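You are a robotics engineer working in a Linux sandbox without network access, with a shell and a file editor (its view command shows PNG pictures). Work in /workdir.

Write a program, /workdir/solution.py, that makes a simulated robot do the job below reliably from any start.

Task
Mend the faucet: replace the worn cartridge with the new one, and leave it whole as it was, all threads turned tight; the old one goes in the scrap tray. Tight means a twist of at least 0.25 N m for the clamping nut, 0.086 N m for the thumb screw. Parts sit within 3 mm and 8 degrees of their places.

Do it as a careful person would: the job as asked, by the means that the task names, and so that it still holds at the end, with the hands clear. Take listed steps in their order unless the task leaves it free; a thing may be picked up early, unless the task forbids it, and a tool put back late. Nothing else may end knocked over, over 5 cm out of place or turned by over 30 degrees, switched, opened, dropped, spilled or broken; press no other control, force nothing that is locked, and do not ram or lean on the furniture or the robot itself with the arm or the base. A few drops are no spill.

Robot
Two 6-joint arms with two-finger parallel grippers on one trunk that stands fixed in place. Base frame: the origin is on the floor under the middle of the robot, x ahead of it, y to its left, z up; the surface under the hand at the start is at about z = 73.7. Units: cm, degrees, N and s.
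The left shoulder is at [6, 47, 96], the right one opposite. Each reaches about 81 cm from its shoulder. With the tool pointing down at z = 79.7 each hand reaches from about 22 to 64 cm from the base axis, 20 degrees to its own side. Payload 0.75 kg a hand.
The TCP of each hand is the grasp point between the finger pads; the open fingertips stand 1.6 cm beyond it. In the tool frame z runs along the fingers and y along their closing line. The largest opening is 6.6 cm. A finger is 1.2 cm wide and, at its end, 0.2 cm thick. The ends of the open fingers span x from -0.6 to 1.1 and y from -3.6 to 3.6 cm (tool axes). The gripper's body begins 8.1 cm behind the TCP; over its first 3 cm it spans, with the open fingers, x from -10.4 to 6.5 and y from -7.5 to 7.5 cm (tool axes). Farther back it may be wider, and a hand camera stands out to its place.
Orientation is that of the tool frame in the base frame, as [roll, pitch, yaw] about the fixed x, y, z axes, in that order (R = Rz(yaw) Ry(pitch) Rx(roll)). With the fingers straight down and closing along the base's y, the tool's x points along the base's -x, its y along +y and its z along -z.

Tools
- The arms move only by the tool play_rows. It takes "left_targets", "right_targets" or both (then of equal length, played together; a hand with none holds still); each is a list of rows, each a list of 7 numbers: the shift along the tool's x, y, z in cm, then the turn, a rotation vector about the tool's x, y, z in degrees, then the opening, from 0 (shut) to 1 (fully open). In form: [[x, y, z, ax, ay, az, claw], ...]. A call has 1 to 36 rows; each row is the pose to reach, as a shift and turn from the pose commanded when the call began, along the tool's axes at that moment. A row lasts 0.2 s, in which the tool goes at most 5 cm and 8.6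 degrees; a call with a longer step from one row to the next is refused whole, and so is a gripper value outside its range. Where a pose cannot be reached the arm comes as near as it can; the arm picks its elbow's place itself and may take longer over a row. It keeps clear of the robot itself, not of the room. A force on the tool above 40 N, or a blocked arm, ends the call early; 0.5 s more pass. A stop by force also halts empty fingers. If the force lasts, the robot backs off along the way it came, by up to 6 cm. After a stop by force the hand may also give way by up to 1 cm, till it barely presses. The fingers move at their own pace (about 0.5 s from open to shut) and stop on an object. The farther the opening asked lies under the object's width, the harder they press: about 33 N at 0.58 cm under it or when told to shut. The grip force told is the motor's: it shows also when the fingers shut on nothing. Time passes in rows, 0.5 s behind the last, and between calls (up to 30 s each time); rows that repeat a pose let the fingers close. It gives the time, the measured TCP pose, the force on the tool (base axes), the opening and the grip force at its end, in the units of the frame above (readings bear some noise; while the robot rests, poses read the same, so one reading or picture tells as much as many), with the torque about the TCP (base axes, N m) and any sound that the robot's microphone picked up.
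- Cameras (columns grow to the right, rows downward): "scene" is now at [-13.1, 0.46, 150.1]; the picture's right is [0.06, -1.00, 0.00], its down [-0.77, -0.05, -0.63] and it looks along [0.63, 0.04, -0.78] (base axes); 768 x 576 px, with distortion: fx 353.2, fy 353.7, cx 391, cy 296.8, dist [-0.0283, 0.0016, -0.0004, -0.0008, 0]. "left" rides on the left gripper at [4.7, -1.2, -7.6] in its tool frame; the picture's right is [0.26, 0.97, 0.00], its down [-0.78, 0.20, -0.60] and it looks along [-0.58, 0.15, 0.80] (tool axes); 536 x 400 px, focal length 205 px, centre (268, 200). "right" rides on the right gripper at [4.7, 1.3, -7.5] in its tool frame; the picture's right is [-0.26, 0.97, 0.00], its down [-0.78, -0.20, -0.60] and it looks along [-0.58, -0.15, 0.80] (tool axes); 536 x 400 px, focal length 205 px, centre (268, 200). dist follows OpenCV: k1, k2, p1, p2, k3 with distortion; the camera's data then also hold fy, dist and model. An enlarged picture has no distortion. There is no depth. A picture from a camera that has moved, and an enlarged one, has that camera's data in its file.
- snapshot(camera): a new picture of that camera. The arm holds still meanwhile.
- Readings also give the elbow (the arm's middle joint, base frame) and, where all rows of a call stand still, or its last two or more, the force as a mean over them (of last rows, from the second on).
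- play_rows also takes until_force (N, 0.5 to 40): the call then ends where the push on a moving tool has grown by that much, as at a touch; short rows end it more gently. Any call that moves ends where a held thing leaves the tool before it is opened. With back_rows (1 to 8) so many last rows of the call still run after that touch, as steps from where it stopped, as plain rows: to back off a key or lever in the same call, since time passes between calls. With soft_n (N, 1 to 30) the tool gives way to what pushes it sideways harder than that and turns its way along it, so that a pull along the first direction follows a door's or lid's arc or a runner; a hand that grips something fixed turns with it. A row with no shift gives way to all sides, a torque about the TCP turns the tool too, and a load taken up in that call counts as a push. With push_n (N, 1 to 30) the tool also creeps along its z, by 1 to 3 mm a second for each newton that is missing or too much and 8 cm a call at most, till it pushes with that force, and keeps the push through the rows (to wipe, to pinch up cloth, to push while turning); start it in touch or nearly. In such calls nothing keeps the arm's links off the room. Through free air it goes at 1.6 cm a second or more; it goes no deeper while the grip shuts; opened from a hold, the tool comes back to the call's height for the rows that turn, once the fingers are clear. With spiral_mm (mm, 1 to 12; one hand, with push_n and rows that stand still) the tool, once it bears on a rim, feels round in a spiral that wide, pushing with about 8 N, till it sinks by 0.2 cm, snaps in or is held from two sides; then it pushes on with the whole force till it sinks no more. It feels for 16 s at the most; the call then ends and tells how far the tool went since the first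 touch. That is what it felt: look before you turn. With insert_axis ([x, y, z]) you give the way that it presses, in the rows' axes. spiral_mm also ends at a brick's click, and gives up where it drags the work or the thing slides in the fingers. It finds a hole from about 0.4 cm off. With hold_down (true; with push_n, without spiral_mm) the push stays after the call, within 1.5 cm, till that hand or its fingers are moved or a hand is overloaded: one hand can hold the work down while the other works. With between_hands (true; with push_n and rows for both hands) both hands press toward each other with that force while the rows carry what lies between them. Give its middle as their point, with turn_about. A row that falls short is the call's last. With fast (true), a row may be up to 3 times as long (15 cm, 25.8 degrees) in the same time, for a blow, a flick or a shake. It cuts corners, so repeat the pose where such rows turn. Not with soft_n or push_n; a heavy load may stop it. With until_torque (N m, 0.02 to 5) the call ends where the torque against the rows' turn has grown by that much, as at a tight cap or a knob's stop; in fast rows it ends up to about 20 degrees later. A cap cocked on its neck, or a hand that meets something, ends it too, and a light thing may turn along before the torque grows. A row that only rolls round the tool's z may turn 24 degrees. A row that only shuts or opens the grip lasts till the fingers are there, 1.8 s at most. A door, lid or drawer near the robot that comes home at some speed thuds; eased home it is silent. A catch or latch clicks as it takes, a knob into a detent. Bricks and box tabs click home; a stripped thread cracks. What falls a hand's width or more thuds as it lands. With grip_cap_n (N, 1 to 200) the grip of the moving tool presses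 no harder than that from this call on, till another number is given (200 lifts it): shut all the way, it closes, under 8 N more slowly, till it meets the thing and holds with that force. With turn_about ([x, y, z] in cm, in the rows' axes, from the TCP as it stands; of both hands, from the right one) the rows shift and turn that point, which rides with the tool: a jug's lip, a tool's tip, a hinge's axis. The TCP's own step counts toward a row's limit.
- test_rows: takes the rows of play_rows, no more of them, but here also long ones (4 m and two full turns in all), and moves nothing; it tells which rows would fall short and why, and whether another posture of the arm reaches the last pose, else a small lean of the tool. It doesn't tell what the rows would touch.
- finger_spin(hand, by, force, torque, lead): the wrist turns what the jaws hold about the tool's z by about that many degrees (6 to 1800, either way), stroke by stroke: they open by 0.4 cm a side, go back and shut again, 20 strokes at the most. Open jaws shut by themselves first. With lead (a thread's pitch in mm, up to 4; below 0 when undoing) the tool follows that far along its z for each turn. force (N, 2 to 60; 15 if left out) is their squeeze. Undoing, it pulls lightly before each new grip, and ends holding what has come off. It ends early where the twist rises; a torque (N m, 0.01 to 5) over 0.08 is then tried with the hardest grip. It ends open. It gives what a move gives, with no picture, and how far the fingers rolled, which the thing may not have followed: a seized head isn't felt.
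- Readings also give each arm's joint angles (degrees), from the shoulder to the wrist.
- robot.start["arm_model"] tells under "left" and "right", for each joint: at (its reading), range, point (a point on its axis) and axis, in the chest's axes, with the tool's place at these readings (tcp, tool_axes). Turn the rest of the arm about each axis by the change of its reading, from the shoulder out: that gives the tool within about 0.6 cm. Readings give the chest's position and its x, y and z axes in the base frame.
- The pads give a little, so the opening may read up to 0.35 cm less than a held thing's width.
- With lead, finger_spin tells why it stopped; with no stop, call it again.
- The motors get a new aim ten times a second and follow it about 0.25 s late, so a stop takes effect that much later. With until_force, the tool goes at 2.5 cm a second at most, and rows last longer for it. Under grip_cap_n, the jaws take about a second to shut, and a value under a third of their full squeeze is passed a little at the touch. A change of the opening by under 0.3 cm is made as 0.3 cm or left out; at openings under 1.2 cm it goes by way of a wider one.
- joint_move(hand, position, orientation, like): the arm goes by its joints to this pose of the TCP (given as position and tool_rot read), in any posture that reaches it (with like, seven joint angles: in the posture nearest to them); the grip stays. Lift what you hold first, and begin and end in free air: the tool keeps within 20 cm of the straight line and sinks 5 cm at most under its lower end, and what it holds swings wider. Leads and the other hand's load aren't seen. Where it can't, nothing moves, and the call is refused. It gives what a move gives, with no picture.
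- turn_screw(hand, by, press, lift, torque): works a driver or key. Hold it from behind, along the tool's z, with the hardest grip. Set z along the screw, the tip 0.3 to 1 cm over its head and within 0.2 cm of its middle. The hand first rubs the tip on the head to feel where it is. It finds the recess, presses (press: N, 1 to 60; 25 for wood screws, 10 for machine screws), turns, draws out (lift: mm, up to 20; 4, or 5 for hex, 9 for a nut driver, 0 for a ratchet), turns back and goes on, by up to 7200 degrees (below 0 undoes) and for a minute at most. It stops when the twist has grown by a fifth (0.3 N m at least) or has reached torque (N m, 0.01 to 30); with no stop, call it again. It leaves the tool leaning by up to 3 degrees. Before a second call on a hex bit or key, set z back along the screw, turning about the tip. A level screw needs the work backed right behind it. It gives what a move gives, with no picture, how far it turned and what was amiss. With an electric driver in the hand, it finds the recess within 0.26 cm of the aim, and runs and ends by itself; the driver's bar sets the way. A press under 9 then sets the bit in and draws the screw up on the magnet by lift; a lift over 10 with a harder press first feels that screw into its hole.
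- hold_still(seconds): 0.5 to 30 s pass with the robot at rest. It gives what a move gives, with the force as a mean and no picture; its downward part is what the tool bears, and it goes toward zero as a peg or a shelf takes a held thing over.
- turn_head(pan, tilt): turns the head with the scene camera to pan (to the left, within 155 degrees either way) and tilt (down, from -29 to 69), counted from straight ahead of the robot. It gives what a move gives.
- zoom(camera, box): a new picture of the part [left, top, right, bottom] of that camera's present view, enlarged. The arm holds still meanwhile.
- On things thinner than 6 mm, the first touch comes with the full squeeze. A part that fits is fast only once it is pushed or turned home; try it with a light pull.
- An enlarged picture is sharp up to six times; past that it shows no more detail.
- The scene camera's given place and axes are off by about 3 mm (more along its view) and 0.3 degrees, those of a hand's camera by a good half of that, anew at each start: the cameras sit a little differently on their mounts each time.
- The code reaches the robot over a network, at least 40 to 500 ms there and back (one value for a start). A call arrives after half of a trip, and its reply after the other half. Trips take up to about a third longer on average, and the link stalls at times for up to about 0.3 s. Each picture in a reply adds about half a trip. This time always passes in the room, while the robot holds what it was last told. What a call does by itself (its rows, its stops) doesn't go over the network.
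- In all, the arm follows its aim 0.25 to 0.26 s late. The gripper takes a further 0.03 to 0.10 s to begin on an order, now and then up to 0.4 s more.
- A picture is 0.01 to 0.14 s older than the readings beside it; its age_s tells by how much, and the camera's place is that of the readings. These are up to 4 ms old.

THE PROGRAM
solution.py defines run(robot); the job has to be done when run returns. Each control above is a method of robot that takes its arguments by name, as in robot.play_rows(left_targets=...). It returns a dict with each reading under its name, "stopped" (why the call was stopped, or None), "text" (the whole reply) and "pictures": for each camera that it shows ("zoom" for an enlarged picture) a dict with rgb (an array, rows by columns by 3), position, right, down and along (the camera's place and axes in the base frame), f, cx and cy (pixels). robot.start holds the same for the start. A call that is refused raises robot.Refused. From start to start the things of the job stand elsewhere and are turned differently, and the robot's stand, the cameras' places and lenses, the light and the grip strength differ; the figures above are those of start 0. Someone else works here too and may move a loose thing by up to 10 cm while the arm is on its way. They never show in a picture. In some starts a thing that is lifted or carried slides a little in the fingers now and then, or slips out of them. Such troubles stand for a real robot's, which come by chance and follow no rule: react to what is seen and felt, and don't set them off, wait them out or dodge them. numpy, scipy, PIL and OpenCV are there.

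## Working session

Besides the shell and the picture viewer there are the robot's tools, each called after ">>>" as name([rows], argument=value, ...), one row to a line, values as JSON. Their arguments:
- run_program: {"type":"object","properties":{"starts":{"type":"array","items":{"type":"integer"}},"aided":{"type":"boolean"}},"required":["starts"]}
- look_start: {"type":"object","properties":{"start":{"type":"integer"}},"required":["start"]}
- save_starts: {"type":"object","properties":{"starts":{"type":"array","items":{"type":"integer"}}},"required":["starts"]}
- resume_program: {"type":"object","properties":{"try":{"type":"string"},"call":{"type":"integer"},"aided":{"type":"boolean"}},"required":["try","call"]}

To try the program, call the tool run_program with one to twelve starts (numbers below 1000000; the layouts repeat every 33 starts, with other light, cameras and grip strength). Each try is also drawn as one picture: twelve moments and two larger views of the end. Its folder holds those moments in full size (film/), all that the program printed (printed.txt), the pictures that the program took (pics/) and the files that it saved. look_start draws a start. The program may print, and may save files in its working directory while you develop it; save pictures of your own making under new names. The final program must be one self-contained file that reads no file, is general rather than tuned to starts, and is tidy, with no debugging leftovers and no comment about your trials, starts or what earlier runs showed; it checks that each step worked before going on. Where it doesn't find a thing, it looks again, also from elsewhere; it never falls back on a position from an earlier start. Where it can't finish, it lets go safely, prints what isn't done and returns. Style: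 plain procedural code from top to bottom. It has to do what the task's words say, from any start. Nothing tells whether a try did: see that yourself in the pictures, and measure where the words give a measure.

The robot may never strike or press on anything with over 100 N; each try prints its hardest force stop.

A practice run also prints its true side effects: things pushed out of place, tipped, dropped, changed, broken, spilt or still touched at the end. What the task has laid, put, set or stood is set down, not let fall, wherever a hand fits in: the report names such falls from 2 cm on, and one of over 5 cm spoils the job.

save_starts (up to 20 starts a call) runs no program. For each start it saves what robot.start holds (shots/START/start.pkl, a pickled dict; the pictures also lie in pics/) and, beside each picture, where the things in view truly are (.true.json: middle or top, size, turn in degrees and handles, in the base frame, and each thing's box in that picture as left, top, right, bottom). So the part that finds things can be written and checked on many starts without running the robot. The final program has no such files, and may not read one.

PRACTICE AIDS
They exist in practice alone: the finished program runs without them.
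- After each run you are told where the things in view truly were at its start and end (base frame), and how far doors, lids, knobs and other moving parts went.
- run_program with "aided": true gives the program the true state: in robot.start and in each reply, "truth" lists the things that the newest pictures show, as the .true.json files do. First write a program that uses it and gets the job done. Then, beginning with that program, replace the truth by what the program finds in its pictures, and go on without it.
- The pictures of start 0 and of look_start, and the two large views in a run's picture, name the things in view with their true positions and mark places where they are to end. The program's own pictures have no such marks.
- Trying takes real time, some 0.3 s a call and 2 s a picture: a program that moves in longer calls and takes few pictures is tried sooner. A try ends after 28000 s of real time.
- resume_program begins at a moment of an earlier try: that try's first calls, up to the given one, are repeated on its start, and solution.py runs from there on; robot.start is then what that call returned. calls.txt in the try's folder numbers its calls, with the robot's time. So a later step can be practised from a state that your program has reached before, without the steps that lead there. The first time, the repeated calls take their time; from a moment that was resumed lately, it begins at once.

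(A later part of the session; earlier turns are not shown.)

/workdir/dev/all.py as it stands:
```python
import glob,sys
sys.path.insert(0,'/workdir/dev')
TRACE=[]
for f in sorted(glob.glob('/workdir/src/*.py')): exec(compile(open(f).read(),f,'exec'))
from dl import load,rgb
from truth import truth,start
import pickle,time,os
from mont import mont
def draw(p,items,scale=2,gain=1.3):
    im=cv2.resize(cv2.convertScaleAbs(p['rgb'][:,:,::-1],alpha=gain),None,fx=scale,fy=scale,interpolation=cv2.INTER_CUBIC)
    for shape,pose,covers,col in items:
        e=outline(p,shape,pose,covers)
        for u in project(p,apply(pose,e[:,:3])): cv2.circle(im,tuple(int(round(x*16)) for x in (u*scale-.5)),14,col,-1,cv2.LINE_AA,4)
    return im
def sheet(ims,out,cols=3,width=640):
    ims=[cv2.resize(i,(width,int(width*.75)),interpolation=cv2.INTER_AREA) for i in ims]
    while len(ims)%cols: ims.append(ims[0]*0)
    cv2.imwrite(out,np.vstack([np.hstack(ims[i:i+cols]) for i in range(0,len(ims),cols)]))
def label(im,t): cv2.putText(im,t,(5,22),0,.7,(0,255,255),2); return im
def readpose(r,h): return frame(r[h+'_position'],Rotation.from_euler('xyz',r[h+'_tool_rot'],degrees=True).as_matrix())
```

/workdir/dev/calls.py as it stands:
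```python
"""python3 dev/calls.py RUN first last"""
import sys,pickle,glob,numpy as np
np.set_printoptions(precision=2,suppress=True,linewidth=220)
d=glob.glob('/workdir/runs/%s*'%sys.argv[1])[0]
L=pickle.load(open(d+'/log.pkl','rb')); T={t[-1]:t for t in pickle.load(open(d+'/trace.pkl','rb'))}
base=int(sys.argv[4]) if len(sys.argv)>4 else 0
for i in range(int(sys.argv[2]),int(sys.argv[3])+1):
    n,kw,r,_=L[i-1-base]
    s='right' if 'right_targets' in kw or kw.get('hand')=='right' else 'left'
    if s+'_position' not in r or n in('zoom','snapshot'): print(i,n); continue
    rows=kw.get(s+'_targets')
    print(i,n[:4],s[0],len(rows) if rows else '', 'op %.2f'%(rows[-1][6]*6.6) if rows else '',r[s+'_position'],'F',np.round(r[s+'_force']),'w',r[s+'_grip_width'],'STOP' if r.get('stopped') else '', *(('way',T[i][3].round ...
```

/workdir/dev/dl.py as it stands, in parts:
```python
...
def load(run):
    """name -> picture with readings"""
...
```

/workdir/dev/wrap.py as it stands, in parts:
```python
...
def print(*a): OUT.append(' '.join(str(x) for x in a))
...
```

```bash
cd /workdir && cat > tmp/lags.py <<'E'
import pickle,glob,numpy as np
np.set_printoptions(precision=2,suppress=True,linewidth=220)
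A={(j,w):[] for j in range(6) for w in(-1,1)}; B={k:[] for k in A}
for d in sorted(glob.glob('runs/03[123]_*')):
    try: T=pickle.load(open(d+'/trace.pkl','rb'))
    except Exception: continue
    ext=np.zeros((2,6))
    for side,start,last,way,order,ang,push,n,c in T:
        if push is None:
            o=order-last
            ext[0]=np.minimum(ext[0],o); ext[1]=np.maximum(ext[1],o)
            if '033' in d: continue
            for j in range(6):
                if abs(way[j])==1:
                    A[j,int(way[j])].append(o[j])
                    if abs(ang[j]-start[j])>2: B[j,int(way[j])].append(order[j]-ang[j])
    print(d[5:],ext[0],ext[1])
for k in A: print(k,np.percentile(A[k],[0,1,10,50,90,99,100]),'true',np.percentile(B[k],[1,10,50,90,99]))
E
python3 tmp/lags.py
```

```text
031_start10 [-0.22 -2.42 -1.31 -0.38 -0.73 -0.42] [0.23 0.   0.53 0.28 0.43 0.64]
031_start19 [-0.28 -2.44 -1.24 -0.55 -0.56 -0.4 ] [0.52 0.   0.49 0.16 0.49 0.47]
031_start2 [-0.38 -2.21 -1.57 -0.37 -0.4  -0.5 ] [0.31 0.   0.11 0.34 0.6  0.43]
031_start25 [-0.2  -1.82 -0.96 -0.36 -0.49 -0.38] [0.15 0.   0.09 0.2  0.17 0.43]
031_start4 [-0.32 -2.66 -2.17 -0.45 -0.6  -0.66] [0.3  0.3  0.28 0.68 0.82 0.73]
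031_start48 [-0.21 -2.45 -1.75 -0.6  -0.4  -0.44] [0.21 0.   0.41 0.12 0.68 0.26]
031_start58 [-0.27 -2.59 -2.55 -0.76 -0.74 -1.05] [0.8  1.43 0.47 0.86 0.97 1.49]
031_start7 [-0.24 -2.19 -1.17 -0.29 -0.49 -0.3 ] [0.43 0.02 0.36 0.17 0.28 0.64]
032_start1 [-0.28 -2.5  -1.24 -0.16 -0.43 -0.4 ] [0.29 0.   0.35 0.38 0.55 0.38]
032_start11 [-0.26 -2.35 -1.69 -0.33 -0.59 -0.39] [0.44 0.09 0.39 0.61 0.49 0.48]
032_start12 [-0.31 -2.27 -1.15 -0.33 -0.47 -0.63] [0.33 0.   0.47 0.41 0.34 0.4 ]
032_start13 [-0.3  -2.42 -1.34 -0.46 -0.58 -0.55] [0.35 0.02 0.52 0.15 0.36 0.52]
032_start14 [-0.54 -2.3  -1.34 -0.33 -0.55 -0.39] [0.36 0.   0.3  0.29 0.46 0.5 ]
032_start25 [-0.4  -2.21 -1.04 -0.44 -0.43 -0.51] [0.16 0.   0.49 0.49 0.54 0.44]
032_start3 [-0.38 -2.33 -1.04 -0.57 -0.5  -0.48] [0.26 0.02 0.49 0.26 0.38 0.51]
032_start48 [-0.27 -2.62 -1.66 -0.61 -0.75 -0.87] [0.28 0.01 0.62 0.81 0.64 0.51]
032_start6 [-0.28 -2.87 -1.27 -0.26 -0.59 -0.4 ] [0.25 0.   0.35 0.39 0.53 0.3 ]
032_start7 [-0.34 -1.98 -1.33 -0.42 -0.41 -0.56] [0.2  0.01 0.26 0.33 0.35 0.62]
032_start8 [-0.29 -2.42 -1.34 -0.27 -0.41 -0.62] [0.32 0.03 0.15 0.37 0.47 0.43]
032_start9 [-0.35 -2.9  -1.13 -0.16 -0.7  -0.43] [0.24 0.   0.88 0.47 0.36 0.33]
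033_start15 [-0.24 -1.82 -1.11 -0.15 -0.61 -0.31] [0.22 0.   0.26 0.52 0.15 0.46]
033_start16 [-0.27 -2.29 -1.34 -0.24 -0.56 -0.36] [0.28 0.   0.22 0.32 0.8  0.48]
033_start17 [-0.43 -4.55 -1.53 -2.68 -0.71 -0.63] [2.05 3.69 2.24 0.73 1.65 0.49]
033_start18 [-0.21 -2.22 -1.   -0.22 -0.38 -0.35] [0.2  0.   0.11 0.41 0.31 0.39]
033_start20 [-0.23 -1.88 -1.09 -0.31 -0.65 -0.38] [0.32 0.   0.63 0.28 0.34 0.43]
033_start21 [-0.27 -2.33 -1.49 -0.41 -0.56 -0.36] [0.33 0.07 0.58 0.38 0.65 0.46]
033_start22 [-0.51 -2.21 -1.78 -0.55 -0.73 -0.37] [0.4  0.04 0.42 0.34 0.53 0.75]
033_start23 [-2.73 -1.67 -1.22 -1.42 -0.93 -0.31] [1.34 0.18 1.77 0.74 0.32 0.82]
(0, -1) [-0.4  -0.33 -0.23 -0.13 -0.02  0.19  0.41] true [-0.43 -0.23 -0.08  0.05  0.42]
(0, 1) [-0.54 -0.11  0.03  0.12  0.26  0.5   0.8 ] true [-0.22 -0.05  0.1   0.31  0.53]
(1, -1) [-2.9  -2.51 -2.26 -1.85 -1.38 -1.13 -0.94] true [-2.77 -2.32 -1.54 -0.78 -0.5 ]
(1, 1) [-1.07 -0.77 -0.54 -0.31 -0.03  0.72  1.43] true [-1.05 -0.62 -0.31 -0.02  0.21]
(2, -1) [-2.55 -2.16 -1.57 -0.91 -0.56 -0.29  0.18] true [-2.26 -1.49 -0.94 -0.46  0.37]
(2, 1) [-1.52 -1.16 -0.49 -0.09  0.18  0.47  0.88] true [-1.4  -0.63 -0.11  0.25  0.69]
(3, -1) [-0.76 -0.52 -0.35 -0.13  0.03  0.19  0.28] true [-0.6  -0.49 -0.22 -0.01  0.32]
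(3, 1) [-0.44 -0.17 -0.04  0.12  0.36  0.68  0.86] true [-0.51 -0.01  0.19  0.56  0.88]
(4, -1) [-0.75 -0.6  -0.39 -0.15  0.09  0.42  0.75] true [-0.8  -0.49 -0.17  0.21  0.49]
(4, 1) [-0.68 -0.26 -0.06  0.15  0.43  0.75  0.97] true [-0.38 -0.12  0.18  0.46  0.74]
(5, -1) [-1.05 -0.55 -0.36 -0.17  0.04  0.37  1.12] true [-0.65 -0.45 -0.17  0.16  0.59]
(5, 1) [-0.41 -0.23 -0.04  0.15  0.37  0.67  1.49] true [-0.41 -0.12  0.15  0.44  0.7 ]
```

```bash
cd /workdir && for s in 22 18 17; do echo "=========== $s"; grep -n "DROP\|MISHAP\|STUCK\|checkpoint\|stopped" runs/033_start$s/dev.txt | cut -c1-130 | head -32; done; ls runs/033_start22
```

```text
=========== 22
1:== checkpoint 2 survey new cartridge
9:== checkpoint 13 undo screw
38:== checkpoint 68 remove lever
51:== checkpoint 90 remove dome
65:== checkpoint 111 remove nut
102:== checkpoint 168 scrap worn cartridge
117:== checkpoint 190 install new cartridge
124:DROP new cartridge [40. 17. 99.] -> [40.5, 14.9, 91.4] 9
126:[212] MISHAP the new cartridge slipped out of the fingers
127:== checkpoint 212 install new cartridge
137:[226] MISHAP the new cartridge is no longer where it was
138:== checkpoint 226 install new cartridge
167:== checkpoint 270 tighten nut
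174:DROP nut [ 42.  36. 101.] -> [38.7, 43.8, 76.0] 0
176:[285] MISHAP the nut slipped out of the fingers
177:== checkpoint 285 tighten nut
236:== checkpoint 401 install dome
258:== checkpoint 436 install lever
284:[482] MISHAP the lever didn't sit right
285:== checkpoint 482 install lever
300:   [524] play_rows stopped in row 2 (left hand): the held thing left the tool; the commanded pose is now the  []
303:[525] MISHAP the fingers didn't get hold of the lever
304:== checkpoint 525 install lever
312:[556] MISHAP the fingers didn't get hold of the lever
313:== checkpoint 556 install lever
321:[587] MISHAP the fingers didn't get hold of the lever
322:== checkpoint 587 install lever
330:[618] MISHAP the fingers didn't get hold of the lever
331:== checkpoint 618 install lever
340:[649] MISHAP the fingers didn't get hold of the lever
341:== checkpoint 649 install lever
345:[654] MISHAP the lever isn't on the faucet
=========== 18
1:== checkpoint 2 survey new cartridge
9:== checkpoint 13 undo screw
38:== checkpoint 61 remove lever
46:DROP lever [43. 41. 88.] -> [41.2, 38.6, 75.6] 0
48:[76] MISHAP the lever slipped out of the fingers
49:== checkpoint 76 remove lever
54:== checkpoint 82 remove dome
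60:DROP dome [42. 19. 98.] -> [41.5, 19.4, 89.3] 0
62:[95] MISHAP the dome slipped out of the fingers
63:== checkpoint 95 remove dome
77:== checkpoint 120 remove nut
111:== checkpoint 170 scrap worn cartridge
123:DROP worn cartridge [32. -8. 85.] -> [32.8, -9.3, 77.7] 0
125:[186] MISHAP the worn cartridge slipped out of the fingers
126:== checkpoint 186 scrap worn cartridge
132:== checkpoint 195 install new cartridge
143:DROP new cartridge [42. 19. 95.] -> [41.4, 19.4, 90.8] 1
169:== checkpoint 247 tighten nut
176:DROP nut [41. 19. 94.] -> [41.5, 19.4, 89.4] 0
178:[265] MISHAP the nut slipped out of the fingers
179:== checkpoint 265 tighten nut
190:[278] MISHAP the nut lies out of reach
191:== checkpoint 278 tighten nut
199:[284] MISHAP the nut lies out of reach
200:== checkpoint 284 tighten nut
208:[290] MISHAP the nut lies out of reach
209:== checkpoint 290 tighten nut
217:[296] MISHAP the nut lies out of reach
218:== checkpoint 296 tighten nut
226:[302] MISHAP the nut lies out of reach
227:== checkpoint 302 tighten nut
235:[308] MISHAP the nut lies out of reach
=========== 17
1:== checkpoint 2 survey new cartridge
9:== checkpoint 13 undo screw
38:== checkpoint 60 remove lever
51:== checkpoint 80 remove dome
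60:DROP dome [57. 35. 78.] -> [57.5, 35.0, 76.0] 1
65:[99] MISHAP the dome finds no footing there
66:== checkpoint 99 remove dome
73:== checkpoint 107 remove nut
107:== checkpoint 166 scrap worn cartridge
124:== checkpoint 188 install new cartridge
132:DROP new cartridge [43. 14. 96.] -> [43.6, 14.2, 91.1] 0
134:[210] MISHAP the new cartridge slipped out of the fingers
135:== checkpoint 210 install new cartridge
160:== checkpoint 256 tighten nut
167:DROP nut [43. 14. 94.] -> [43.7, 14.1, 89.6] 0
169:[275] MISHAP the nut slipped out of the fingers
170:== checkpoint 275 tighten nut
171:   [277] play_rows stopped in row 3 (left hand): the held thing left the tool; the commanded pose is now the  []
173:[278] MISHAP the arm met something on its way
174:== checkpoint 278 tighten nut
180:   [296] play_rows stopped in row 14 (left hand): the held thing left the tool; the commanded pose is now the []
182:[297] MISHAP the nut slipped out of the fingers
183:== checkpoint 297 tighten nut
244:== checkpoint 411 install dome
248:[418] MISHAP the dome is no longer where it was
249:== checkpoint 418 install dome
260:DROP dome [44. 14. 95.] -> [43.7, 14.1, 89.5] 0
262:[444] MISHAP the dome slipped out of the fingers
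263:== checkpoint 444 install dome
288:== checkpoint 481 install lever
294:DROP lever [45. 35. 95.] -> [42.4, 33.1, 75.8] 0
296:[500] MISHAP the lever slipped out of the fingers
calls.txt
check.pkl
dev.txt
film
film.png
fits.pkl
log.pkl
pics
printed.txt
solution.py
trace.pkl
```

```bash
cd /workdir && grep -l "slipped out" runs/0[0-3][0-9]_*/dev.txt | grep -v 033; for f in $(grep -l "slipped out" runs/0[0-3][0-9]_*/dev.txt | grep -v 033); do echo == $f; grep -n -B7 -A8 -m1 "slipped out" $f | cut -c1-200; done
```

```text
runs/031_start7/dev.txt
runs/032_start14/dev.txt
== runs/031_start7/dev.txt
134-   seat new cartridge 0.63 [ 0.01 -0.02  0.04] [ 0.46 -0.72 -0.81] [0.63 0.63 0.63 0.34 0.33 0.27 0.21 0.21 0.16 0.13 0.18 0.13 0.13 0.11 0.08 0.09]
135-     true new cartridge [38.3, 19.0, 89.2] 92.0 0 [85.9, 92.6]
136-== checkpoint 209 deliver nut
137-   loose nut 0.69 [43.72 50.22 73.62] change [0.08 0.26 0.15] [ 0.44 -0.1   0.25]
138-   loose nut 0.66 [43.67 50.22 73.51] change [-0.05  0.01 -0.12] [0.15 0.07 0.16]
139-[218] grasp nut t 369.1 [43.63 50.26 75.52] z [0.  0.1] yaw 8.7 F [0.36, 0.19, 4.75] T [-0.24, 0.36, 0.07] w 4.41 30.5
140-   [219] play_rows stopped in row 5 (left hand): the held thing left the tool; the commanded pose is now the  []
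141:Trying again: the nut slipped out of the fingers.
142-[220] MISHAP the nut slipped out of the fingers
143-== checkpoint 220 deliver nut
144-   spots [(0.56, array([44.  , 50.  , 73.49])), (0.4, array([21.5 , 69.  , 73.49])), (0.35, array([24.5 , 39.5 , 73.49])), (0.35, array([24.5 , 37.  , 73.49])), (0.34, array([79.  , 23.5 , 73.49])
145-   match nut 0.78 [43.94 50.08 76.16]
146-located nut [43.94 50.08 76.16] [   0.11 -179.85    0.34]
147-     true clamping nut [44.1, 50.3, 74.6] 8.0 0 [73.3, 75.9]
148-Traceback (most recent call last):
149-  File "solution.py", line 1412, in run
== runs/032_start14/dev.txt
261-[426] grasp screw t 704.5 [48.89 17.82 94.77] z [-0.02  0.16] yaw 55.7 F [-9.94, 7.01, -1.07] T [0.19, 0.0, -0.01] w 1.69 9.7
262-[427] in 0.80 lag [ 0.05 -0.62 -0.17 -0.1  -0.14  0.9 ] t 707.8 [48.85 17.66 94.72] z [-0.24  0.19] yaw -123.5 F [-11.6, 8.5, 0.9] T [-0.13, -0.21, 0.1] w 1.69 9.4
263-     true thumb screw [48.9, 17.7, 92.9] 91.0 0 [91.6, 94.1]
264-[434] grasp screw t 718.2 [48.94 17.78 94.88] z [-0.1   0.22] yaw 55.9 F [7.13, -4.39, -0.33] T [0.23, 0.25, -0.03] w 1.69 10.1
265-[435] in 0.30 lag [-1.04 -0.9  -0.59 -0.41  0.48  0.48] t 721.8 [49.42 18.65 94.74] z [0.26 0.22] yaw -122.8 F [-1.2, 4.1, -0.3] T [-0.05, 0.14, 0.08] w 1.23 7.6
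266-     true thumb screw [48.9, 17.7, 92.9] 83.0 0 [91.6, 94.1]
267-   [436] play_rows stopped in row 2 (left hand): the held thing left the tool; the commanded pose is now the  []
268:Trying again: the screw slipped out of the fingers
269-[437] MISHAP the screw slipped out of the fingers
270-== checkpoint 437 tighten screw
271-strokes screw 0 -114 66
272-   sight 0.72 [-0.06 -0.01 -0.03  0.2  -0.4   0.09] [-0.04 -0.01 -0.03  0.16 -0.34  0.08]
273-[444] grasp screw t 736.2 [48.93 17.79 94.75] z [-0.02 -0.01] yaw 56.0 F [-3.64, 1.89, 0.67] T [0.19, 0.15, -0.01] w 1.69 9.9
274-[445] in 0.30 lag [ 0.09 -0.76 -0.55 -0.02  0.06  0.75] t 739.7 [48.82 17.6  94.78] z [-0.05  0.13] yaw -123.8 F [5.3, -3.8, 2.5] T [0.19, 0.05, 0.07] w 1.69 10.2
275-     true thumb screw [48.9, 17.7, 92.9] 83.0 0 [91.6, 94.1]
276-[452] grasp screw t 749.1 [48.88 17.74 94.79] z [-0.   0.2] yaw 51.1 F [9.24, -5.95, 4.38] T [0.1, 0.38, 0.02] w 1.65 32.9
```

```bash
cd /workdir && python3 dev/calls.py 032_start14 402 437 | cut -c1-215
```

```text
402 play l 2 op 3.14 [48.87, 17.58, 94.7] F [ 1. -0.  1.] w 3.1 
403 play l 10 op 3.14 [48.95, 17.63, 94.97] F [ 8. -6.  0.] w 3.1  way [-0.2 -1.  -1.   1.   1.  -1. ] miss [ 0.04 -0.32  0.46 -0.32 -0.45  0.03] ord [ 0.01 -1.29 -0.75  0.28  0.38 -0.31]
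404 play l 2 op 0.00 [48.92, 17.61, 94.97] F [ 14. -10.   4.] w 1.69 
405 play l 14 op 0.00 [48.8, 17.5, 94.92] F [-6.  2.  0.] w 1.69  way [ 0.5 -1.   1.  -1.  -1.   1. ] miss [ 0.02  0.25 -0.54  0.28  0.5   0.17] ord [ 0.19 -0.95  0.11 -0.06 -0.15  0.13]
406 play l 2 op 0.00 [48.81, 17.49, 94.92] F [ 8. -6.  6.] w 1.69  way [ 0. -0.  0. -0.  0.  0.] miss [ 0.04 -0.04  0.06 -0.1  -0.03 -0.05] ord [ 0.06 -0.85 -0.29  0.11 -0.02 -0.08]
407 play l 2 op 3.14 [48.82, 17.5, 94.92] F [ 0. -0. -0.] w 3.1 
408 play l 10 op 3.14 [48.93, 17.76, 94.85] F [-6.  4.  0.] w 3.1  way [ 0.6  1.  -1.   1.   1.  -1. ] miss [-0.07 -0.11 -0.07 -0.32 -0.13 -0.17] ord [ 0.22 -0.42 -0.47  0.29  0.11 -0.29]
409 play l 2 op 3.14 [48.93, 17.57, 94.84] F [ 3. -2. -2.] w 3.1  way [-0.8 -1.  -0.8 -1.  -1.  -1. ] miss [-0.01 -0.11 -0.07 -0.03  0.18  0.36] ord [-0.15 -1.29 -0.47 -0.08 -0.15 -0.39]
410 play l 2 op 0.00 [48.87, 17.58, 94.93] F [-5.  5. -0.] w 1.69 
411 play l 14 op 0.00 [48.84, 17.56, 94.88] F [-6.  4. -0.] w 1.69  way [-0.2 -1.   1.   0.9 -1.   1. ] miss [ 0.1   0.07 -0.25 -0.12  0.17  0.07] ord [ 0.01 -1.02  0.11  0.1  -0.04  0.13]
412 play l 2 op 0.00 [48.84, 17.56, 94.88] F [-1.  1. -1.] w 1.69  way [ 0. -0.  0. -0.  0.  0.] miss [ 0. -0.  0. -0.  0.  0.] ord [ 0.06 -0.92 -0.31  0.   -0.01 -0.02]
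413 play l 2 op 3.14 [48.84, 17.58, 94.78] F [ 8. -5.  3.] w 3.1 
414 play l 11 op 3.14 [49.01, 17.74, 94.84] F [ 1. -2.  2.] w 3.1  way [ 1.  1. -1. -1.  1. -1.] miss [-0.25 -0.12  0.    0.08  0.01 -0.09] ord [ 0.32 -0.48 -0.51 -0.09  0.03 -0.17]
415 play l 2 op 3.14 [48.84, 17.63, 94.83] F [ 3. -2. -0.] w 3.1  way [-1.  -1.   0.1  1.   0.1 -1. ] miss [-0.04 -0.1  -0.05  0.08 -0.16  0.12] ord [-0.2  -1.35 -0.3   0.09  0.   -0.23]
416 play l 2 op 0.00 [48.86, 17.57, 94.65] F [ 1.  0. -0.] w 1.69 
417 play l 14 op 0.00 [48.87, 17.62, 94.63] F [-8.  6. -2.] w 1.69  way [-0. -1. -1.  1.  1.  1.] miss [-0.02 -0.12 -0.33 -0.02  0.24  0.25] ord [ 0.04 -1.07 -0.28  0.1   0.04  0.13]
418 play l 2 op 0.00 [48.88, 17.61, 94.62] F [ 4. -3.  1.] w 1.69  way [ 0.  0.  0.  0. -0.  0.] miss [ 0.    0.05 -0.11 -0.    0.16  0.  ] ord [ 0.05 -0.98 -0.31  0.   -0.   -0.02]
419 play l 2 op 3.14 [48.89, 17.62, 94.62] F [ 2. -1.  0.] w 3.1 
420 play l 10 op 3.14 [48.9, 17.5, 95.0] F [ 1. -2. -2.] w 3.1  way [-0.3 -1.  -1.  -0.3  1.  -1. ] miss [ 0.04 -0.1   0.35  0.08 -0.25  0.1 ] ord [-0.04 -1.4  -0.51 -0.03  0.04 -0.16]
421 play l 2 op 0.00 [48.84, 17.53, 94.96] F [12. -7.  5.] w 1.69 
422 play l 14 op 0.00 [48.87, 17.62, 94.95] F [1. 0. 1.] w 1.69  way [ 0.1 -0.3  1.   1.  -1.   1. ] miss [-0.05  0.3  -0.38  0.07  0.27  0.21] ord [ 0.08 -0.78  0.11  0.11 -0.04  0.13]
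423 play l 2 op 0.00 [48.89, 17.62, 94.93] F [ 6. -5.  5.] w 1.69  way [ 0.  0. -0.  0.  0.  0.] miss [-0.01  0.04 -0.11 -0.    0.17 -0.01] ord [ 0.05 -0.98 -0.2   0.   -0.08  0.01]
424 play l 2 op 3.14 [48.89, 17.63, 94.94] F [ 1.  0. -0.] w 3.1 
425 play l 10 op 3.14 [48.83, 17.62, 94.72] F [-6.  4. -1.] w 3.1  way [-0.5  1.  -1.  -0.3  1.  -1. ] miss [-0.03  0.07 -0.42  0.08  0.25 -0.17] ord [-0.07 -0.55 -0.29 -0.03 -0.11 -0.1 ]
426 play l 2 op 0.00 [48.88, 17.67, 94.72] F [-11.   8.  -0.] w 1.69 
427 play l 13 op 0.00 [48.84, 17.51, 94.67] F [-12.   8.   1.] w 1.69  way [-0.4  0.6 -1.  -1.   1.   1. ] miss [ 0.1  -0.28  0.15 -0.02 -0.18  0.77] ord [-0.05 -0.35 -0.32 -0.08  0.04  0.13]
428 play l 2 op 0.00 [48.84, 17.5, 94.67] F [ 4. -3.  3.] w 1.69  way [ 0.  0. -0. -0.  0.  0.] miss [ 0.01 -0.01  0.03  0.   -0.01 -0.09] ord [ 0.05 -0.96 -0.33  0.   -0.01 -0.04]
429 play l 2 op 3.14 [48.85, 17.51, 94.67] F [ 1.  0. -0.] w 3.1 
430 play l 10 op 3.14 [48.87, 17.87, 94.48] F [ 2. -2. -3.] w 3.1  way [ 1.  -1.   1.  -0.3 -1.  -1. ] miss [-0.32 -0.14 -0.46  0.18 -0.01 -0.07] ord [ 0.32 -1.41 -0.11 -0.03 -0.04 -0.2 ]
431 play l 2 op 3.14 [48.83, 17.51, 94.58] F [14. -9.  1.] w 3.1  way [-1.  -1.  -1.   1.  -0.2 -0.9] miss [ 0.07 -0.1  -0.32  0.08  0.32  0.33] ord [-0.22 -1.41 -0.55  0.09 -0.01 -0.23]
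432 play l 2 op 3.14 [48.99, 17.77, 94.58] F [ 8. -5. -3.] w 3.1  way [ 0.9 -1.  -1.   0.9  1.   1. ] miss [-0.27 -0.07 -0.38  0.08  0.35 -0.01] ord [ 0.3  -1.47 -0.74  0.13  0.03  0.13]
433 play l 2 op 3.14 [48.94, 17.6, 94.83] F [-3.  2. -4.] w 3.1  way [-1.  -0.8 -1.   1.   1.  -0.1] miss [-0.04 -0.15  0.24 -0.02 -0.2   0.13] ord [-0.18 -1.43 -0.97  0.13  0.24 -0.08]
434 play l 2 op 0.00 [48.92, 17.63, 94.83] F [ 14. -11.   2.] w 1.69 
435 play l 14 op 0.00 [49.41, 18.5, 94.69] F [-1.  4. -0.] w 1.23  way [-0.2 -1.   1.  -1.  -1.   1. ] miss [-1.04  0.28 -0.7  -0.33  0.52  0.36] ord [ 0.   -1.18  0.11 -0.08 -0.04  0.12]
436 play l 2 op 0.00 [49.7, 18.83, 94.67] F [ 4. -3.  2.] w 0.0 STOP
437 join l   [49.66, 18.85, 94.67] F [-4.  3. -2.] w 0.0 
```

```bash
cd /workdir && sed -n 132,198p runs/033_start18/dev.txt | cut -c1-210
```

```text
== checkpoint 195 install new cartridge
   loose new cartridge 0.66 [27.15 10.38 73.68] change [-0.08 -0.2   0.19] [-0.34 -0.44 -0.04]
   loose new cartridge 0.64 [27.1  10.42 73.67] change [-0.01  0.   -0.01] [-0.33 -0.39  0.09]
[204] grasp new cartridge t 353.6 [27.09 10.41 80.06] z [ 0.12 -0.16] yaw -33.8 F [2.21, -4.4, 7.68] T [0.26, 0.35, 0.07] w 0.93 32.8
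   hold new cartridge 0.61 [0.01 0.01 6.31] change [-0.05 -0.01 -0.09] [-0.26 -0.43 -0.85]
     true new cartridge [27.1, 10.6, 80.5] -34.0 0 [77.2, 83.8]
   hold new cartridge 0.63 [0.01 0.01 6.31] change [-0. -0.  0.] [ 0.02  0.03 -0.16]
      down 0 0 [0.08 0.02 1.95] [0.9, -1.0, 5.2] [41.6, 19.4, 91.7]
      down 0 0 [ 0.03 -0.02  1.45] [1.4, -0.7, 5.0] [41.6, 19.3, 91.2]
      down 0 0 [ 0.02 -0.04  1.13] [2.3, -2.1, 9.4] [41.6, 19.3, 90.9]
      down 0 0 [ 0.06 -0.02  0.88] [2.6, -2.5, 10.1] [41.6, 19.3, 90.7]
DROP new cartridge [42. 19. 95.] -> [41.4, 19.4, 90.8] 1
      down 0 0 [-0.2   0.34  1.56] [1.5, -2.0, -0.5] [41.5, 19.4, 90.8]
      down 6 0 [0.07 0.01 1.48] [6.2, -3.9, 1.2] [41.6, 19.3, 90.7]
   insert new cartridge 0 1.48
     true new cartridge [41.6, 19.3, 90.7] -93.0 2 [87.3, 94.0]
   hold new cartridge 0.61 [-0.04 -0.01  6.74] change [-0.05 -0.02  0.43] [-0.1   0.61 -0.66]
      down 0 0 [0.01 0.04 1.78] [0.4, -0.6, 3.6] [41.6, 19.3, 91.4]
      down 0 0 [ 0.05 -0.03  1.21] [4.6, -4.0, 9.2] [41.6, 19.3, 90.8]
      down 0 0 [ 0.06 -0.03  0.97] [0.1, -1.2, 11.1] [41.6, 19.3, 90.6]
      down 0 0 [ 0.06 -0.05  0.8 ] [0.3, 0.0, 12.7] [41.6, 19.3, 90.4]
      down 6 0 [ 0.06 -0.23  0.63] [6.9, -5.6, 9.8] [41.6, 19.2, 90.3]
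      down 0 0 [ 0.06 -0.23  0.62] [1.2, -1.8, 12.7] [41.6, 19.2, 90.3]
      down 6 0 [ 0.02 -0.28  0.34] [5.2, -5.2, 7.6] [41.6, 19.2, 90.0]
      down 0 0 [ 0.03 -0.29  0.33] [0.2, -2.6, 14.9] [41.6, 19.2, 90.0]
      down 6 0 [ 0.05 -0.26  0.27] [-4.4, 3.7, 4.0] [41.6, 19.3, 90.0]
   insert new cartridge 1 0.27
     true new cartridge [41.6, 19.3, 90.0] -94.0 3 [86.6, 93.3]
      down 5 0 [ 0.05 -0.23  0.25] [-6.1, 3.8, 4.7] [41.6, 19.3, 89.9]
      down 5 3 [ 0.04 -0.11  0.2 ] [-9.0, 7.4, 7.2] [41.6, 19.3, 89.9]
      down 5 6 [ 0.03 -0.1   0.17] [2.8, -2.4, 18.0] [41.6, 19.3, 89.9]
      down 5 9 [ 0.05 -0.09  0.16] [-4.8, 4.4, 16.8] [41.6, 19.3, 89.9]
      down 5 12 [ 0.03 -0.1   0.15] [0.4, 0.5, 21.4] [41.6, 19.3, 89.9]
      down 5 16 [ 0.03 -0.1   0.15] [-5.6, 4.8, 23.3] [41.6, 19.3, 89.9]
     true new cartridge [41.6, 19.3, 89.9] -94.0 0 [86.6, 93.2]
   seat new cartridge 0.66 [ 0.04 -0.05  0.13] [ 0.32 -0.39 -1.34] [0.65 0.66 0.66 0.38 0.38 0.29 0.29 0.22 0.21 0.16 0.18 0.18 0.12 0.11 0.08 0.08]
     true new cartridge [41.6, 19.3, 89.9] -94.0 0 [86.6, 93.2]
== checkpoint 247 tighten nut
   loose nut 0.72 [48.01 51.65 73.76] change [-0.16  0.11  0.12] [ 0.51 -0.1   0.2 ]
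   loose nut 0.71 [47.97 51.65 73.71] change [-0.04  0.01 -0.05] [0.41 0.11 0.06]
[256] grasp nut t 448.4 [48.01 51.58 75.86] z [ 0.18 -0.05] yaw 1.5 F [1.68, -0.01, 4.8] T [0.01, 0.42, 0.08] w 4.41 33.5
   hold nut 0.69 [ 0.07 -0.    2.18] change [ 0.03 -0.06  0.03] [-0.51 -0.04  0.16]
     true clamping nut [48.1, 51.5, 78.2] 8.0 0 [76.9, 79.5]
   hold nut 0.68 [ 0.1  -0.01  2.17] change [ 0.03 -0.   -0.01] [0.15 0.37 0.2 ]
DROP nut [41. 19. 94.] -> [41.5, 19.4, 89.4] 0
Trying again: the nut slipped out of the fingers
[265] MISHAP the nut slipped out of the fingers
== checkpoint 265 tighten nut
   seat nut 0.13 [ 0.04 -0.08  0.24] [-2.09 -2.52  0.01] [0.11 0.11 0.1  0.1  0.11 0.11 0.12 0.1  0.11 0.1  0.06 0.06 0.06 0.05 0.04 0.03]
     true clamping nut [30.1, 47.2, 106.2] 6.0 4 [104.8, 107.6]
   spots [(0.42, array([27.5 , 38.  , 73.54])), (0.43, array([28.  , 42.  , 73.54])), (0.13, array([49.  , 26.5 , 79.67])), (0.07, array([58.  , 15.  , 73.54])), (0.09, array([62.5 , 15.5 , 73.54])), (0.05, arr
   match nut 0.21 [27.52 38.71 75.25]
   match nut 0.22 [25.97 44.03 75.73]
   match nut 0.14 [46.39 25.78 81.35]
   match nut 0.82 [57.26 14.83 75.1 ]
located nut [57.26 14.83 75.1 ] tilt 92.71559000377512
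     true clamping nut [30.1, 47.2, 106.2] 6.0 4 [104.8, 107.6]
Trying again: the nut lies out of reach
[278] MISHAP the nut lies out of reach
== checkpoint 278 tighten nut
   spots [(0.43, array([27.5 , 38.  , 73.54])), (0.43, array([28.  , 42.  , 73.54])), (0.09, array([57.5 , 15.  , 73.54])), (0.13, array([49.  , 26.5 , 79.67])), (0.06, array([58.5 , 68.5 , 73.54]))]
   match nut 0.20 [27.4  38.67 75.47]
   match nut 0.23 [26.13 44.17 75.98]
   match nut 0.80 [57.07 14.79 75.3 ]
located nut [57.07 14.79 75.3 ] tilt 92.98850734505226
     true clamping nut [30.1, 47.2, 106.2] 6.0 4 [104.8, 107.6]
Trying again: the nut lies out of reach
```

```bash
cd /workdir && sed -n 150,166p runs/033_start22/dev.txt | cut -c1-200; echo; sed -n 254,312p runs/033_start22/dev.txt | cut -c1-200
```

```text
   hold new cartridge 0.61 [0.05 0.01 6.54] change [-0.   -0.    0.01] [ 0.    0.   -0.53]
      down 0 0 [-0.04 -0.02  1.97] [1.7, -1.4, 4.3] [40.4, 15.3, 92.6]
      down 0 0 [ 0.   -0.04  1.42] [0.8, -0.2, 4.0] [40.5, 15.3, 92.0]
      down 0 0 [-0.03 -0.02  1.08] [5.6, -4.2, 10.9] [40.4, 15.3, 91.7]
      down 0 0 [ 0.   -0.07  1.07] [-1.8, 2.3, 10.8] [40.4, 15.3, 91.7]
      down 6 0 [ 0.13 -0.01  0.69] [-7.9, 7.1, 0.8] [40.5, 15.3, 91.3]
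      down 0 0 [ 0.15 -0.06  0.64] [6.6, -4.5, 12.3] [40.5, 15.3, 91.2]
      down 6 0 [ 0.14 -0.04  0.55] [-8.8, 7.7, 5.2] [40.5, 15.3, 91.2]
   insert new cartridge 0 0.55
     true new cartridge [40.5, 15.3, 91.2] 94.0 1 [87.8, 94.5]
      down 5 0 [ 0.22 -0.06  0.47] [0.0, 1.2, 10.0] [40.5, 15.3, 91.1]
      down 5 3 [ 0.2  -0.04  0.34] [-7.1, 5.6, 7.6] [40.5, 15.3, 91.0]
      down 5 6 [ 0.21 -0.01  0.12] [5.2, -4.9, 15.9] [40.5, 15.3, 90.8]
      down 5 9 [ 0.22  0.02 -0.12] [2.4, -1.6, 17.4] [40.5, 15.3, 90.6]
     true new cartridge [40.5, 15.3, 90.6] 94.0 2 [87.3, 94.0]
   seat new cartridge 0.61 [ 0.02 -0.02  0.13] [ 0.02  0.63 -0.39] [0.61 0.61 0.61 0.61 0.35 0.36 0.3  0.31 0.24 0.21 0.24 0.24 0.23 0.2  0.19 0.18]
     true new cartridge [40.5, 15.3, 90.6] 94.0 2 [87.3, 94.0]

      down 5 8 [ 0.01 -0.03 -0.29] [-7.4, 5.1, 14.5] [40.4, 15.3, 89.9]
     true dome shroud [40.4, 15.3, 89.9] -61.0 0 [88.1, 91.6]
   seat dome 0.64 [0.01 0.01 0.17] [ 0.08 -1.72 -0.11] [0.63 0.63 0.64 0.64 0.28 0.26 0.25 0.24 0.23 0.22 0.22 0.17 0.17 0.17 0.14 0.28]
     true dome shroud [40.4, 15.3, 89.9] -61.0 0 [88.1, 91.6]
== checkpoint 436 install lever
   loose lever 0.65 [43.37 36.59 74.57] change [-0.16  0.16 -0.01] [-0.28 -0.17 -0.1 ]
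   loose lever 0.71 [43.29 36.58 74.62] change [-0.08 -0.02  0.05] [-0.28  0.18 -0.03]
[445] grasp lever t 696.9 [43.38 36.57 76.62] z [0.05 0.11] yaw -3.1 F [3.59, -0.95, 5.42] T [-0.13, 0.35, 0.05] w 3.79 32.9
   hold lever 0.72 [0.08 0.04 1.99] change [-0.    0.03 -0.01] [-0.26 -0.08 -0.06]
     true faucet lever [39.9, 36.1, 78.9] -78.0 1 [77.3, 80.6]
   hold lever 0.70 [0.06 0.04 2.08] change [-0.02  0.    0.08] [ 0.01 -1.56 -0.46]
      down 0 0 [ 0.08 -0.07  1.9 ] [4.8, -3.3, 8.7] [37.2, 15.0, 95.3]
      down 0 0 [ 0.1  -0.06  1.87] [4.3, -4.3, 14.5] [37.2, 15.0, 95.3]
      down 6 0 [0.   0.05 1.07] [-2.6, 2.4, -3.1] [37.2, 15.1, 94.7]
      down 0 0 [ 0.01 -0.02  0.73] [1.8, -1.2, 3.4] [37.2, 15.0, 94.3]
      down 0 0 [-0.04 -0.02  0.3 ] [0.5, 0.4, 5.3] [37.2, 14.9, 94.3]
      down 0 0 [ 0.02 -0.01 -0.03] [-0.2, -0.2, 9.3] [37.2, 14.7, 94.1]
   insert lever 0 -0.03
     true faucet lever [37.2, 14.7, 94.1] -80.0 1 [92.5, 95.7]
      down 5 0 [ 0.11 -0.06 -0.34] [0.0, 1.7, 1.3] [37.2, 14.5, 94.2]
     true faucet lever [37.1, 15.0, 94.0] -85.0 5 [91.9, 96.0]
   seat lever 0.68 [0.03 0.03 0.81] [ 2.29 -4.59  1.33] [0.23 0.23 0.39 0.27 0.21 0.25 0.24 0.27 0.27 0.28 0.41 0.44 0.5  0.48 0.44 0.41]
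     true faucet lever [37.1, 14.9, 93.9] -84.0 6 [91.8, 96.0]
   sight 0.53 [-0.03  0.06 -0.07 -0.26 -0.17 -0.08] [-0.03  0.05 -0.07 -0.23 -0.14 -0.07]
[477] grasp lever t 746.4 [40.62 15.16 94.67] z [-0.1  -0.15] yaw -10.8 F [0.76, -1.08, -1.23] T [-0.14, -0.14, 0.07] w 3.81 33.0
[478] pulled 1 0.41 t 747.9 [40.59 15.15 95.09] z [-0.5  -0.14] yaw -10.7 F [0.0, -0.4, -6.5] T [-0.17, -0.25, -0.01] w 3.8 32.1
     true faucet lever [37.0, 14.9, 94.3] -83.0 5 [92.3, 96.4]
   hold lever 0.41 [-0.19 -0.01  2.04] change [-0.22 -0.05  0.02] [  0.7  -14.36  -2.78]
     true faucet lever [37.1, 14.8, 95.2] -79.0 13 [92.4, 97.9]
Trying again: the lever didn't sit right
[482] MISHAP the lever didn't sit right
== checkpoint 482 install lever
   hold lever 0.45 [-0.52  0.    1.91] change [-0.33  0.01 -0.14] [  0.95 -15.17  -1.48]
      down 0 0 [ 0.04 -0.08  1.87] [18.8, -14.0, 4.5] [37.2, 14.6, 95.6]
      down 0 0 [ 0.11 -0.11  1.43] [9.0, -6.4, 9.2] [37.2, 14.6, 95.1]
      down 0 0 [ 0.11 -0.12  1.17] [5.5, -4.9, 7.2] [37.2, 14.6, 94.8]
      down 0 0 [ 0.07 -0.09  0.57] [15.6, -10.8, 8.9] [37.2, 14.6, 94.2]
      down 0 0 [ 0.02 -0.06  0.17] [8.6, -5.9, 9.6] [37.2, 14.6, 94.0]
      down 0 0 [ 0.01 -0.07 -0.11] [2.5, -0.6, 12.5] [37.2, 14.6, 93.9]
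   insert lever 0 -0.11
     true faucet lever [37.2, 14.6, 93.9] -78.0 0 [92.3, 95.5]
      down 5 0 [-0.03 -0.04 -0.38] [16.4, -11.3, 4.8] [37.2, 14.6, 94.0]
     true faucet lever [37.1, 14.8, 93.9] -83.0 7 [91.7, 96.0]
   seat lever 0.73 [0.01 0.05 0.77] [ 3.06 -4.06  2.77] [0.21 0.21 0.26 0.27 0.23 0.29 0.25 0.26 0.39 0.36 0.42 0.42 0.52 0.72 0.49 0.42]
     true faucet lever [37.1, 14.8, 93.9] -82.0 6 [91.8, 96.0]
   sight 0.53 [-0.1  -0.13 -0.05  0.67 -0.53  0.15] [-0.06 -0.12 -0.05  0.55 -0.46  0.1 ]
   [524] play_rows stopped in row 2 (left hand): the held thing left the tool; the commanded pose is now the  []
[524] grasp lever t 799.2 [38.82 15.93 96.69] z [-33.07   9.62] yaw -18.8 F [12.7, -10.2, 3.58] T [-0.02, -0.18, 0.05] w 0.0 26.1
Trying again: the fingers didn't get hold of the lever
[525] MISHAP the fingers didn't get hold of the lever
== checkpoint 525 install lever
   seat lever 0.67 [0.02 0.03 0.73] [ 3.86 -3.45  2.09] [0.19 0.19 0.24 0.24 0.19 0.18 0.19 0.24 0.24 0.21 0.31 0.3  0.4  0.64 0.34 0.27]
     true faucet lever [37.1, 14.9, 93.9] -84.0 7 [91.7, 96.0]
   seat lever 0.67 [0.01 0.04 0.76] [ 4.41 -4.39  1.72] [0.18 0.2  0.24 0.24 0.2  0.23 0.17 0.24 0.33 0.25 0.3  0.28 0.37 0.38 0.34 0.27]
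     true faucet lever [37.1, 14.9, 93.9] -84.0 6 [91.8, 96.0]
   sight 0.54 [-0.08 -0.11 -0.06  0.48 -0.69  0.32] [-0.05 -0.1  -0.06  0.39 -0.62  0.26]
[555] grasp lever t 827.7 [36.9  16.09 94.66] z [-37.79  10.63] yaw -18.2 F [13.86, -11.71, -0.16] T [0.23, 0.25, 0.47] w 1.76 33.2
Trying again: the fingers didn't get hold of the lever
[556] MISHAP the fingers didn't get hold of the lever
```

```bash
cd /workdir && cat dev/fits.py; grep -n "true faucet lever" runs/033_start22/dev.txt | head -3; python3 dev/calls.py 033_start22 448 464 | cut -c1-215; python3 dev/fits.py 033_start22 "seat|hold" 17 8
```

```text
"""python3 dev/fits.py run [filter] [first] [count] -> tmp/a.png"""
exec(open('/workdir/dev/all.py').read())
run=sys.argv[1]; P={p['call']:p for p in load(run).values()}; ims=[]
import re
Fs=[f for f in pickle.load(open(f'/workdir/runs/{run}/fits.pkl','rb')) if re.search(sys.argv[2] if len(sys.argv)>2 else '','%d %s'%f[:2])]
a=int(sys.argv[3]) if len(sys.argv)>3 else 0; n=int(sys.argv[4]) if len(sys.argv)>4 else 12
for c,tag,U,pose in Fs[a:][:n]:
    c=max(k for k in P if k<=c)
    im=cv2.convertScaleAbs(cv2.imread(P[c]['file']),alpha=1.3); im=cv2.resize(im,None,fx=2,fy=2)
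    for u in U: cv2.circle(im,tuple(int(round(x*16)) for x in (u*2-.5)),22,(0,255,0),-1,cv2.LINE_AA,4)
    cv2.putText(im,'%d %s'%(c,tag),(5,40),0,1.4,(0,255,255),3); ims.append(im)
print(len(Fs)); sheet(ims,'/workdir/tmp/a.png',min(4,len(ims)),440 if len(ims)>3 else 600)
42:     true faucet lever [37.1, 15.3, 93.9] -90.0 0 [92.3, 95.5]
44:     true faucet lever [37.0, 15.2, 96.3] -90.0 0 [94.7, 97.9]
50:     true faucet lever [40.1, 36.0, 76.3] -78.0 0 [74.7, 77.9]
448 play l 18 op 0.00 [40.33, 15.54, 96.68] F [ 1. -2.  3.] w 3.79  way [-1.   1.   1.  -1.  -1.  -0.9] miss [ 0.07 -0.02 -0.71 -0.09  0.47  0.03] ord [-0.13 -0.27 -0.02  0.03 -0.31 -0.12]
449 zoom
450 play l 2 op 0.00 [40.42, 15.69, 96.36] F [-11.   9.  -5.] w 3.79  way [ 1.  1. -1. -1.  1.  1.] miss [-0.1  -0.12 -0.6  -0.16  0.12  0.  ] ord [ 0.22 -0.28 -0.6  -0.03  0.21  0.48]
451 play l 2 op 0.00 [40.42, 15.53, 96.66] F [ 1. -2. -5.] w 3.79  way [-1. -1. -1. -1.  1.  0.] miss [-0.03 -0.03 -0.16  0.   -0.11 -0.21] ord [-0.09 -1.26 -0.96 -0.12  0.28  0.18]
452 play l 2 op 0.00 [40.6, 15.38, 96.61] F [ 5. -4.  3.] w 3.79  way [-0.3  0.3  0.6  0.  -1.  -1. ] miss [-0.05 -0.05  0.07  0.05  0.28  0.03] ord [-0.02 -0.69 -0.56 -0.1  -0.03 -0.15]
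453 play l 2 op 0.00 [40.52, 15.42, 96.59] F [-1.  0. -3.] w 3.79  way [-0.6 -0.6  0.8  0.7  1.   0.4] miss [-0.02 -0.05  0.04  0.05  0.07 -0.33] ord [-0.06 -1.07 -0.49 -0.08  0.21  0.3 ]
454 play l 4 op 0.00 [40.57, 15.38, 96.11] F [ 5. -3.  9.] w 3.79  way [-0.3  1.   1.   0.5 -1.  -1. ] miss [ 0.01 -0.11  0.6  -0.03 -0.46  0.08] ord [-0.01 -0.35 -0.44 -0.08  0.14 -0.13]
455 play l 4 op 0.00 [40.58, 15.39, 96.08] F [ 4. -4. 14.] w 3.79  way [ 0.1  0.9  1.  -0.4 -1.   1. ] miss [ 0.02  0.26  0.89 -0.09 -0.83 -0.31] ord [ 0.04 -0.42 -0.44 -0.11  0.14  0.48]
456 play l 15 op 0.00 [40.51, 15.48, 95.29] F [-3.  2. -3.] w 3.79  way [ 0.1  0.1 -0.1  0.1  0.1 -1. ] miss [-0.04 -0.31  0.3  -0.01 -0.41  0.08] ord [ 0.04 -0.75 -0.79 -0.09  0.2  -0.13]
457 play l 4 op 0.00 [40.51, 15.42, 94.95] F [ 2. -1.  3.] w 3.79  way [-0.5  0.2  1.  -0.2 -1.   1. ] miss [-0.01 -0.02  0.73  0.06 -0.88 -0.34] ord [-0.04 -0.7  -0.44 -0.1   0.14  0.48]
458 play l 4 op 0.00 [40.45, 15.43, 94.51] F [0. 0. 5.] w 3.82  way [-0.2  1.   1.   0.8 -1.  -1. ] miss [ 0.12  0.2   0.19 -0.15 -0.34 -0.32] ord [ 0.   -0.35 -0.44 -0.08  0.14 -0.13]
459 play l 4 op 0.00 [40.52, 15.44, 94.18] F [-0. -0.  9.] w 3.78  way [ 1.  1.  1. -1. -1. -1.] miss [ 0.03  0.12  0.52 -0.09 -0.66  0.06] ord [ 0.15 -0.35 -0.44 -0.12  0.14 -0.13]
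460 play l 15 op 0.00 [40.61, 15.39, 93.88] F [0. 2. 1.] w 3.73  way [ 0.3  0.3  0.1 -0.   0.1 -1. ] miss [-0.02  0.1   0.62 -0.02 -0.51 -0.74] ord [ 0.06 -0.68 -0.72 -0.1   0.2  -0.13]
461 play l 2 op 0.00 [40.59, 15.41, 93.9] F [-9.  8. -7.] w 3.73  way [ 0. -0.  0.  0.  0. -0.] miss [ 0.02 -0.05  0.11 -0.06 -0.22 -0.36] ord [ 0.03 -0.81 -0.75 -0.1   0.19  0.17]
462 play l 2 op 6.00 [40.56, 15.39, 93.92] F [-6.  5. -3.] w 6.03 
463 play l 4 op 6.00 [40.56, 15.39, 96.5] F [ 1. -1. -6.] w 6.03  way [ 0.  -1.  -1.   0.2  1.  -1. ] miss [-0.02 -0.7   0.29  0.01 -0.34  0.23] ord [ 0.03 -1.27 -1.05 -0.09  0.25 -0.13]
464 play l 16 op 6.00 [30.03, 46.56, 110.71] F [ 8. -1.  5.] w 6.03  way [ 1. -1.  1.  1.  1.  1.] miss [0.41 0.72 0.58 0.06 0.12 0.11] ord [ 0.15 -1.69 -0.44 -0.07  0.05  0.48]
43
```

```bash
cd /workdir && python3 dev/fits.py 033_start22 "^(26[0-9]|39[0-9]|40[0-9]|43[0-9]|449|46[0-9]|47[0-9]|48[0-4]) (seat|hold)" 0 8
```

```text
6
```

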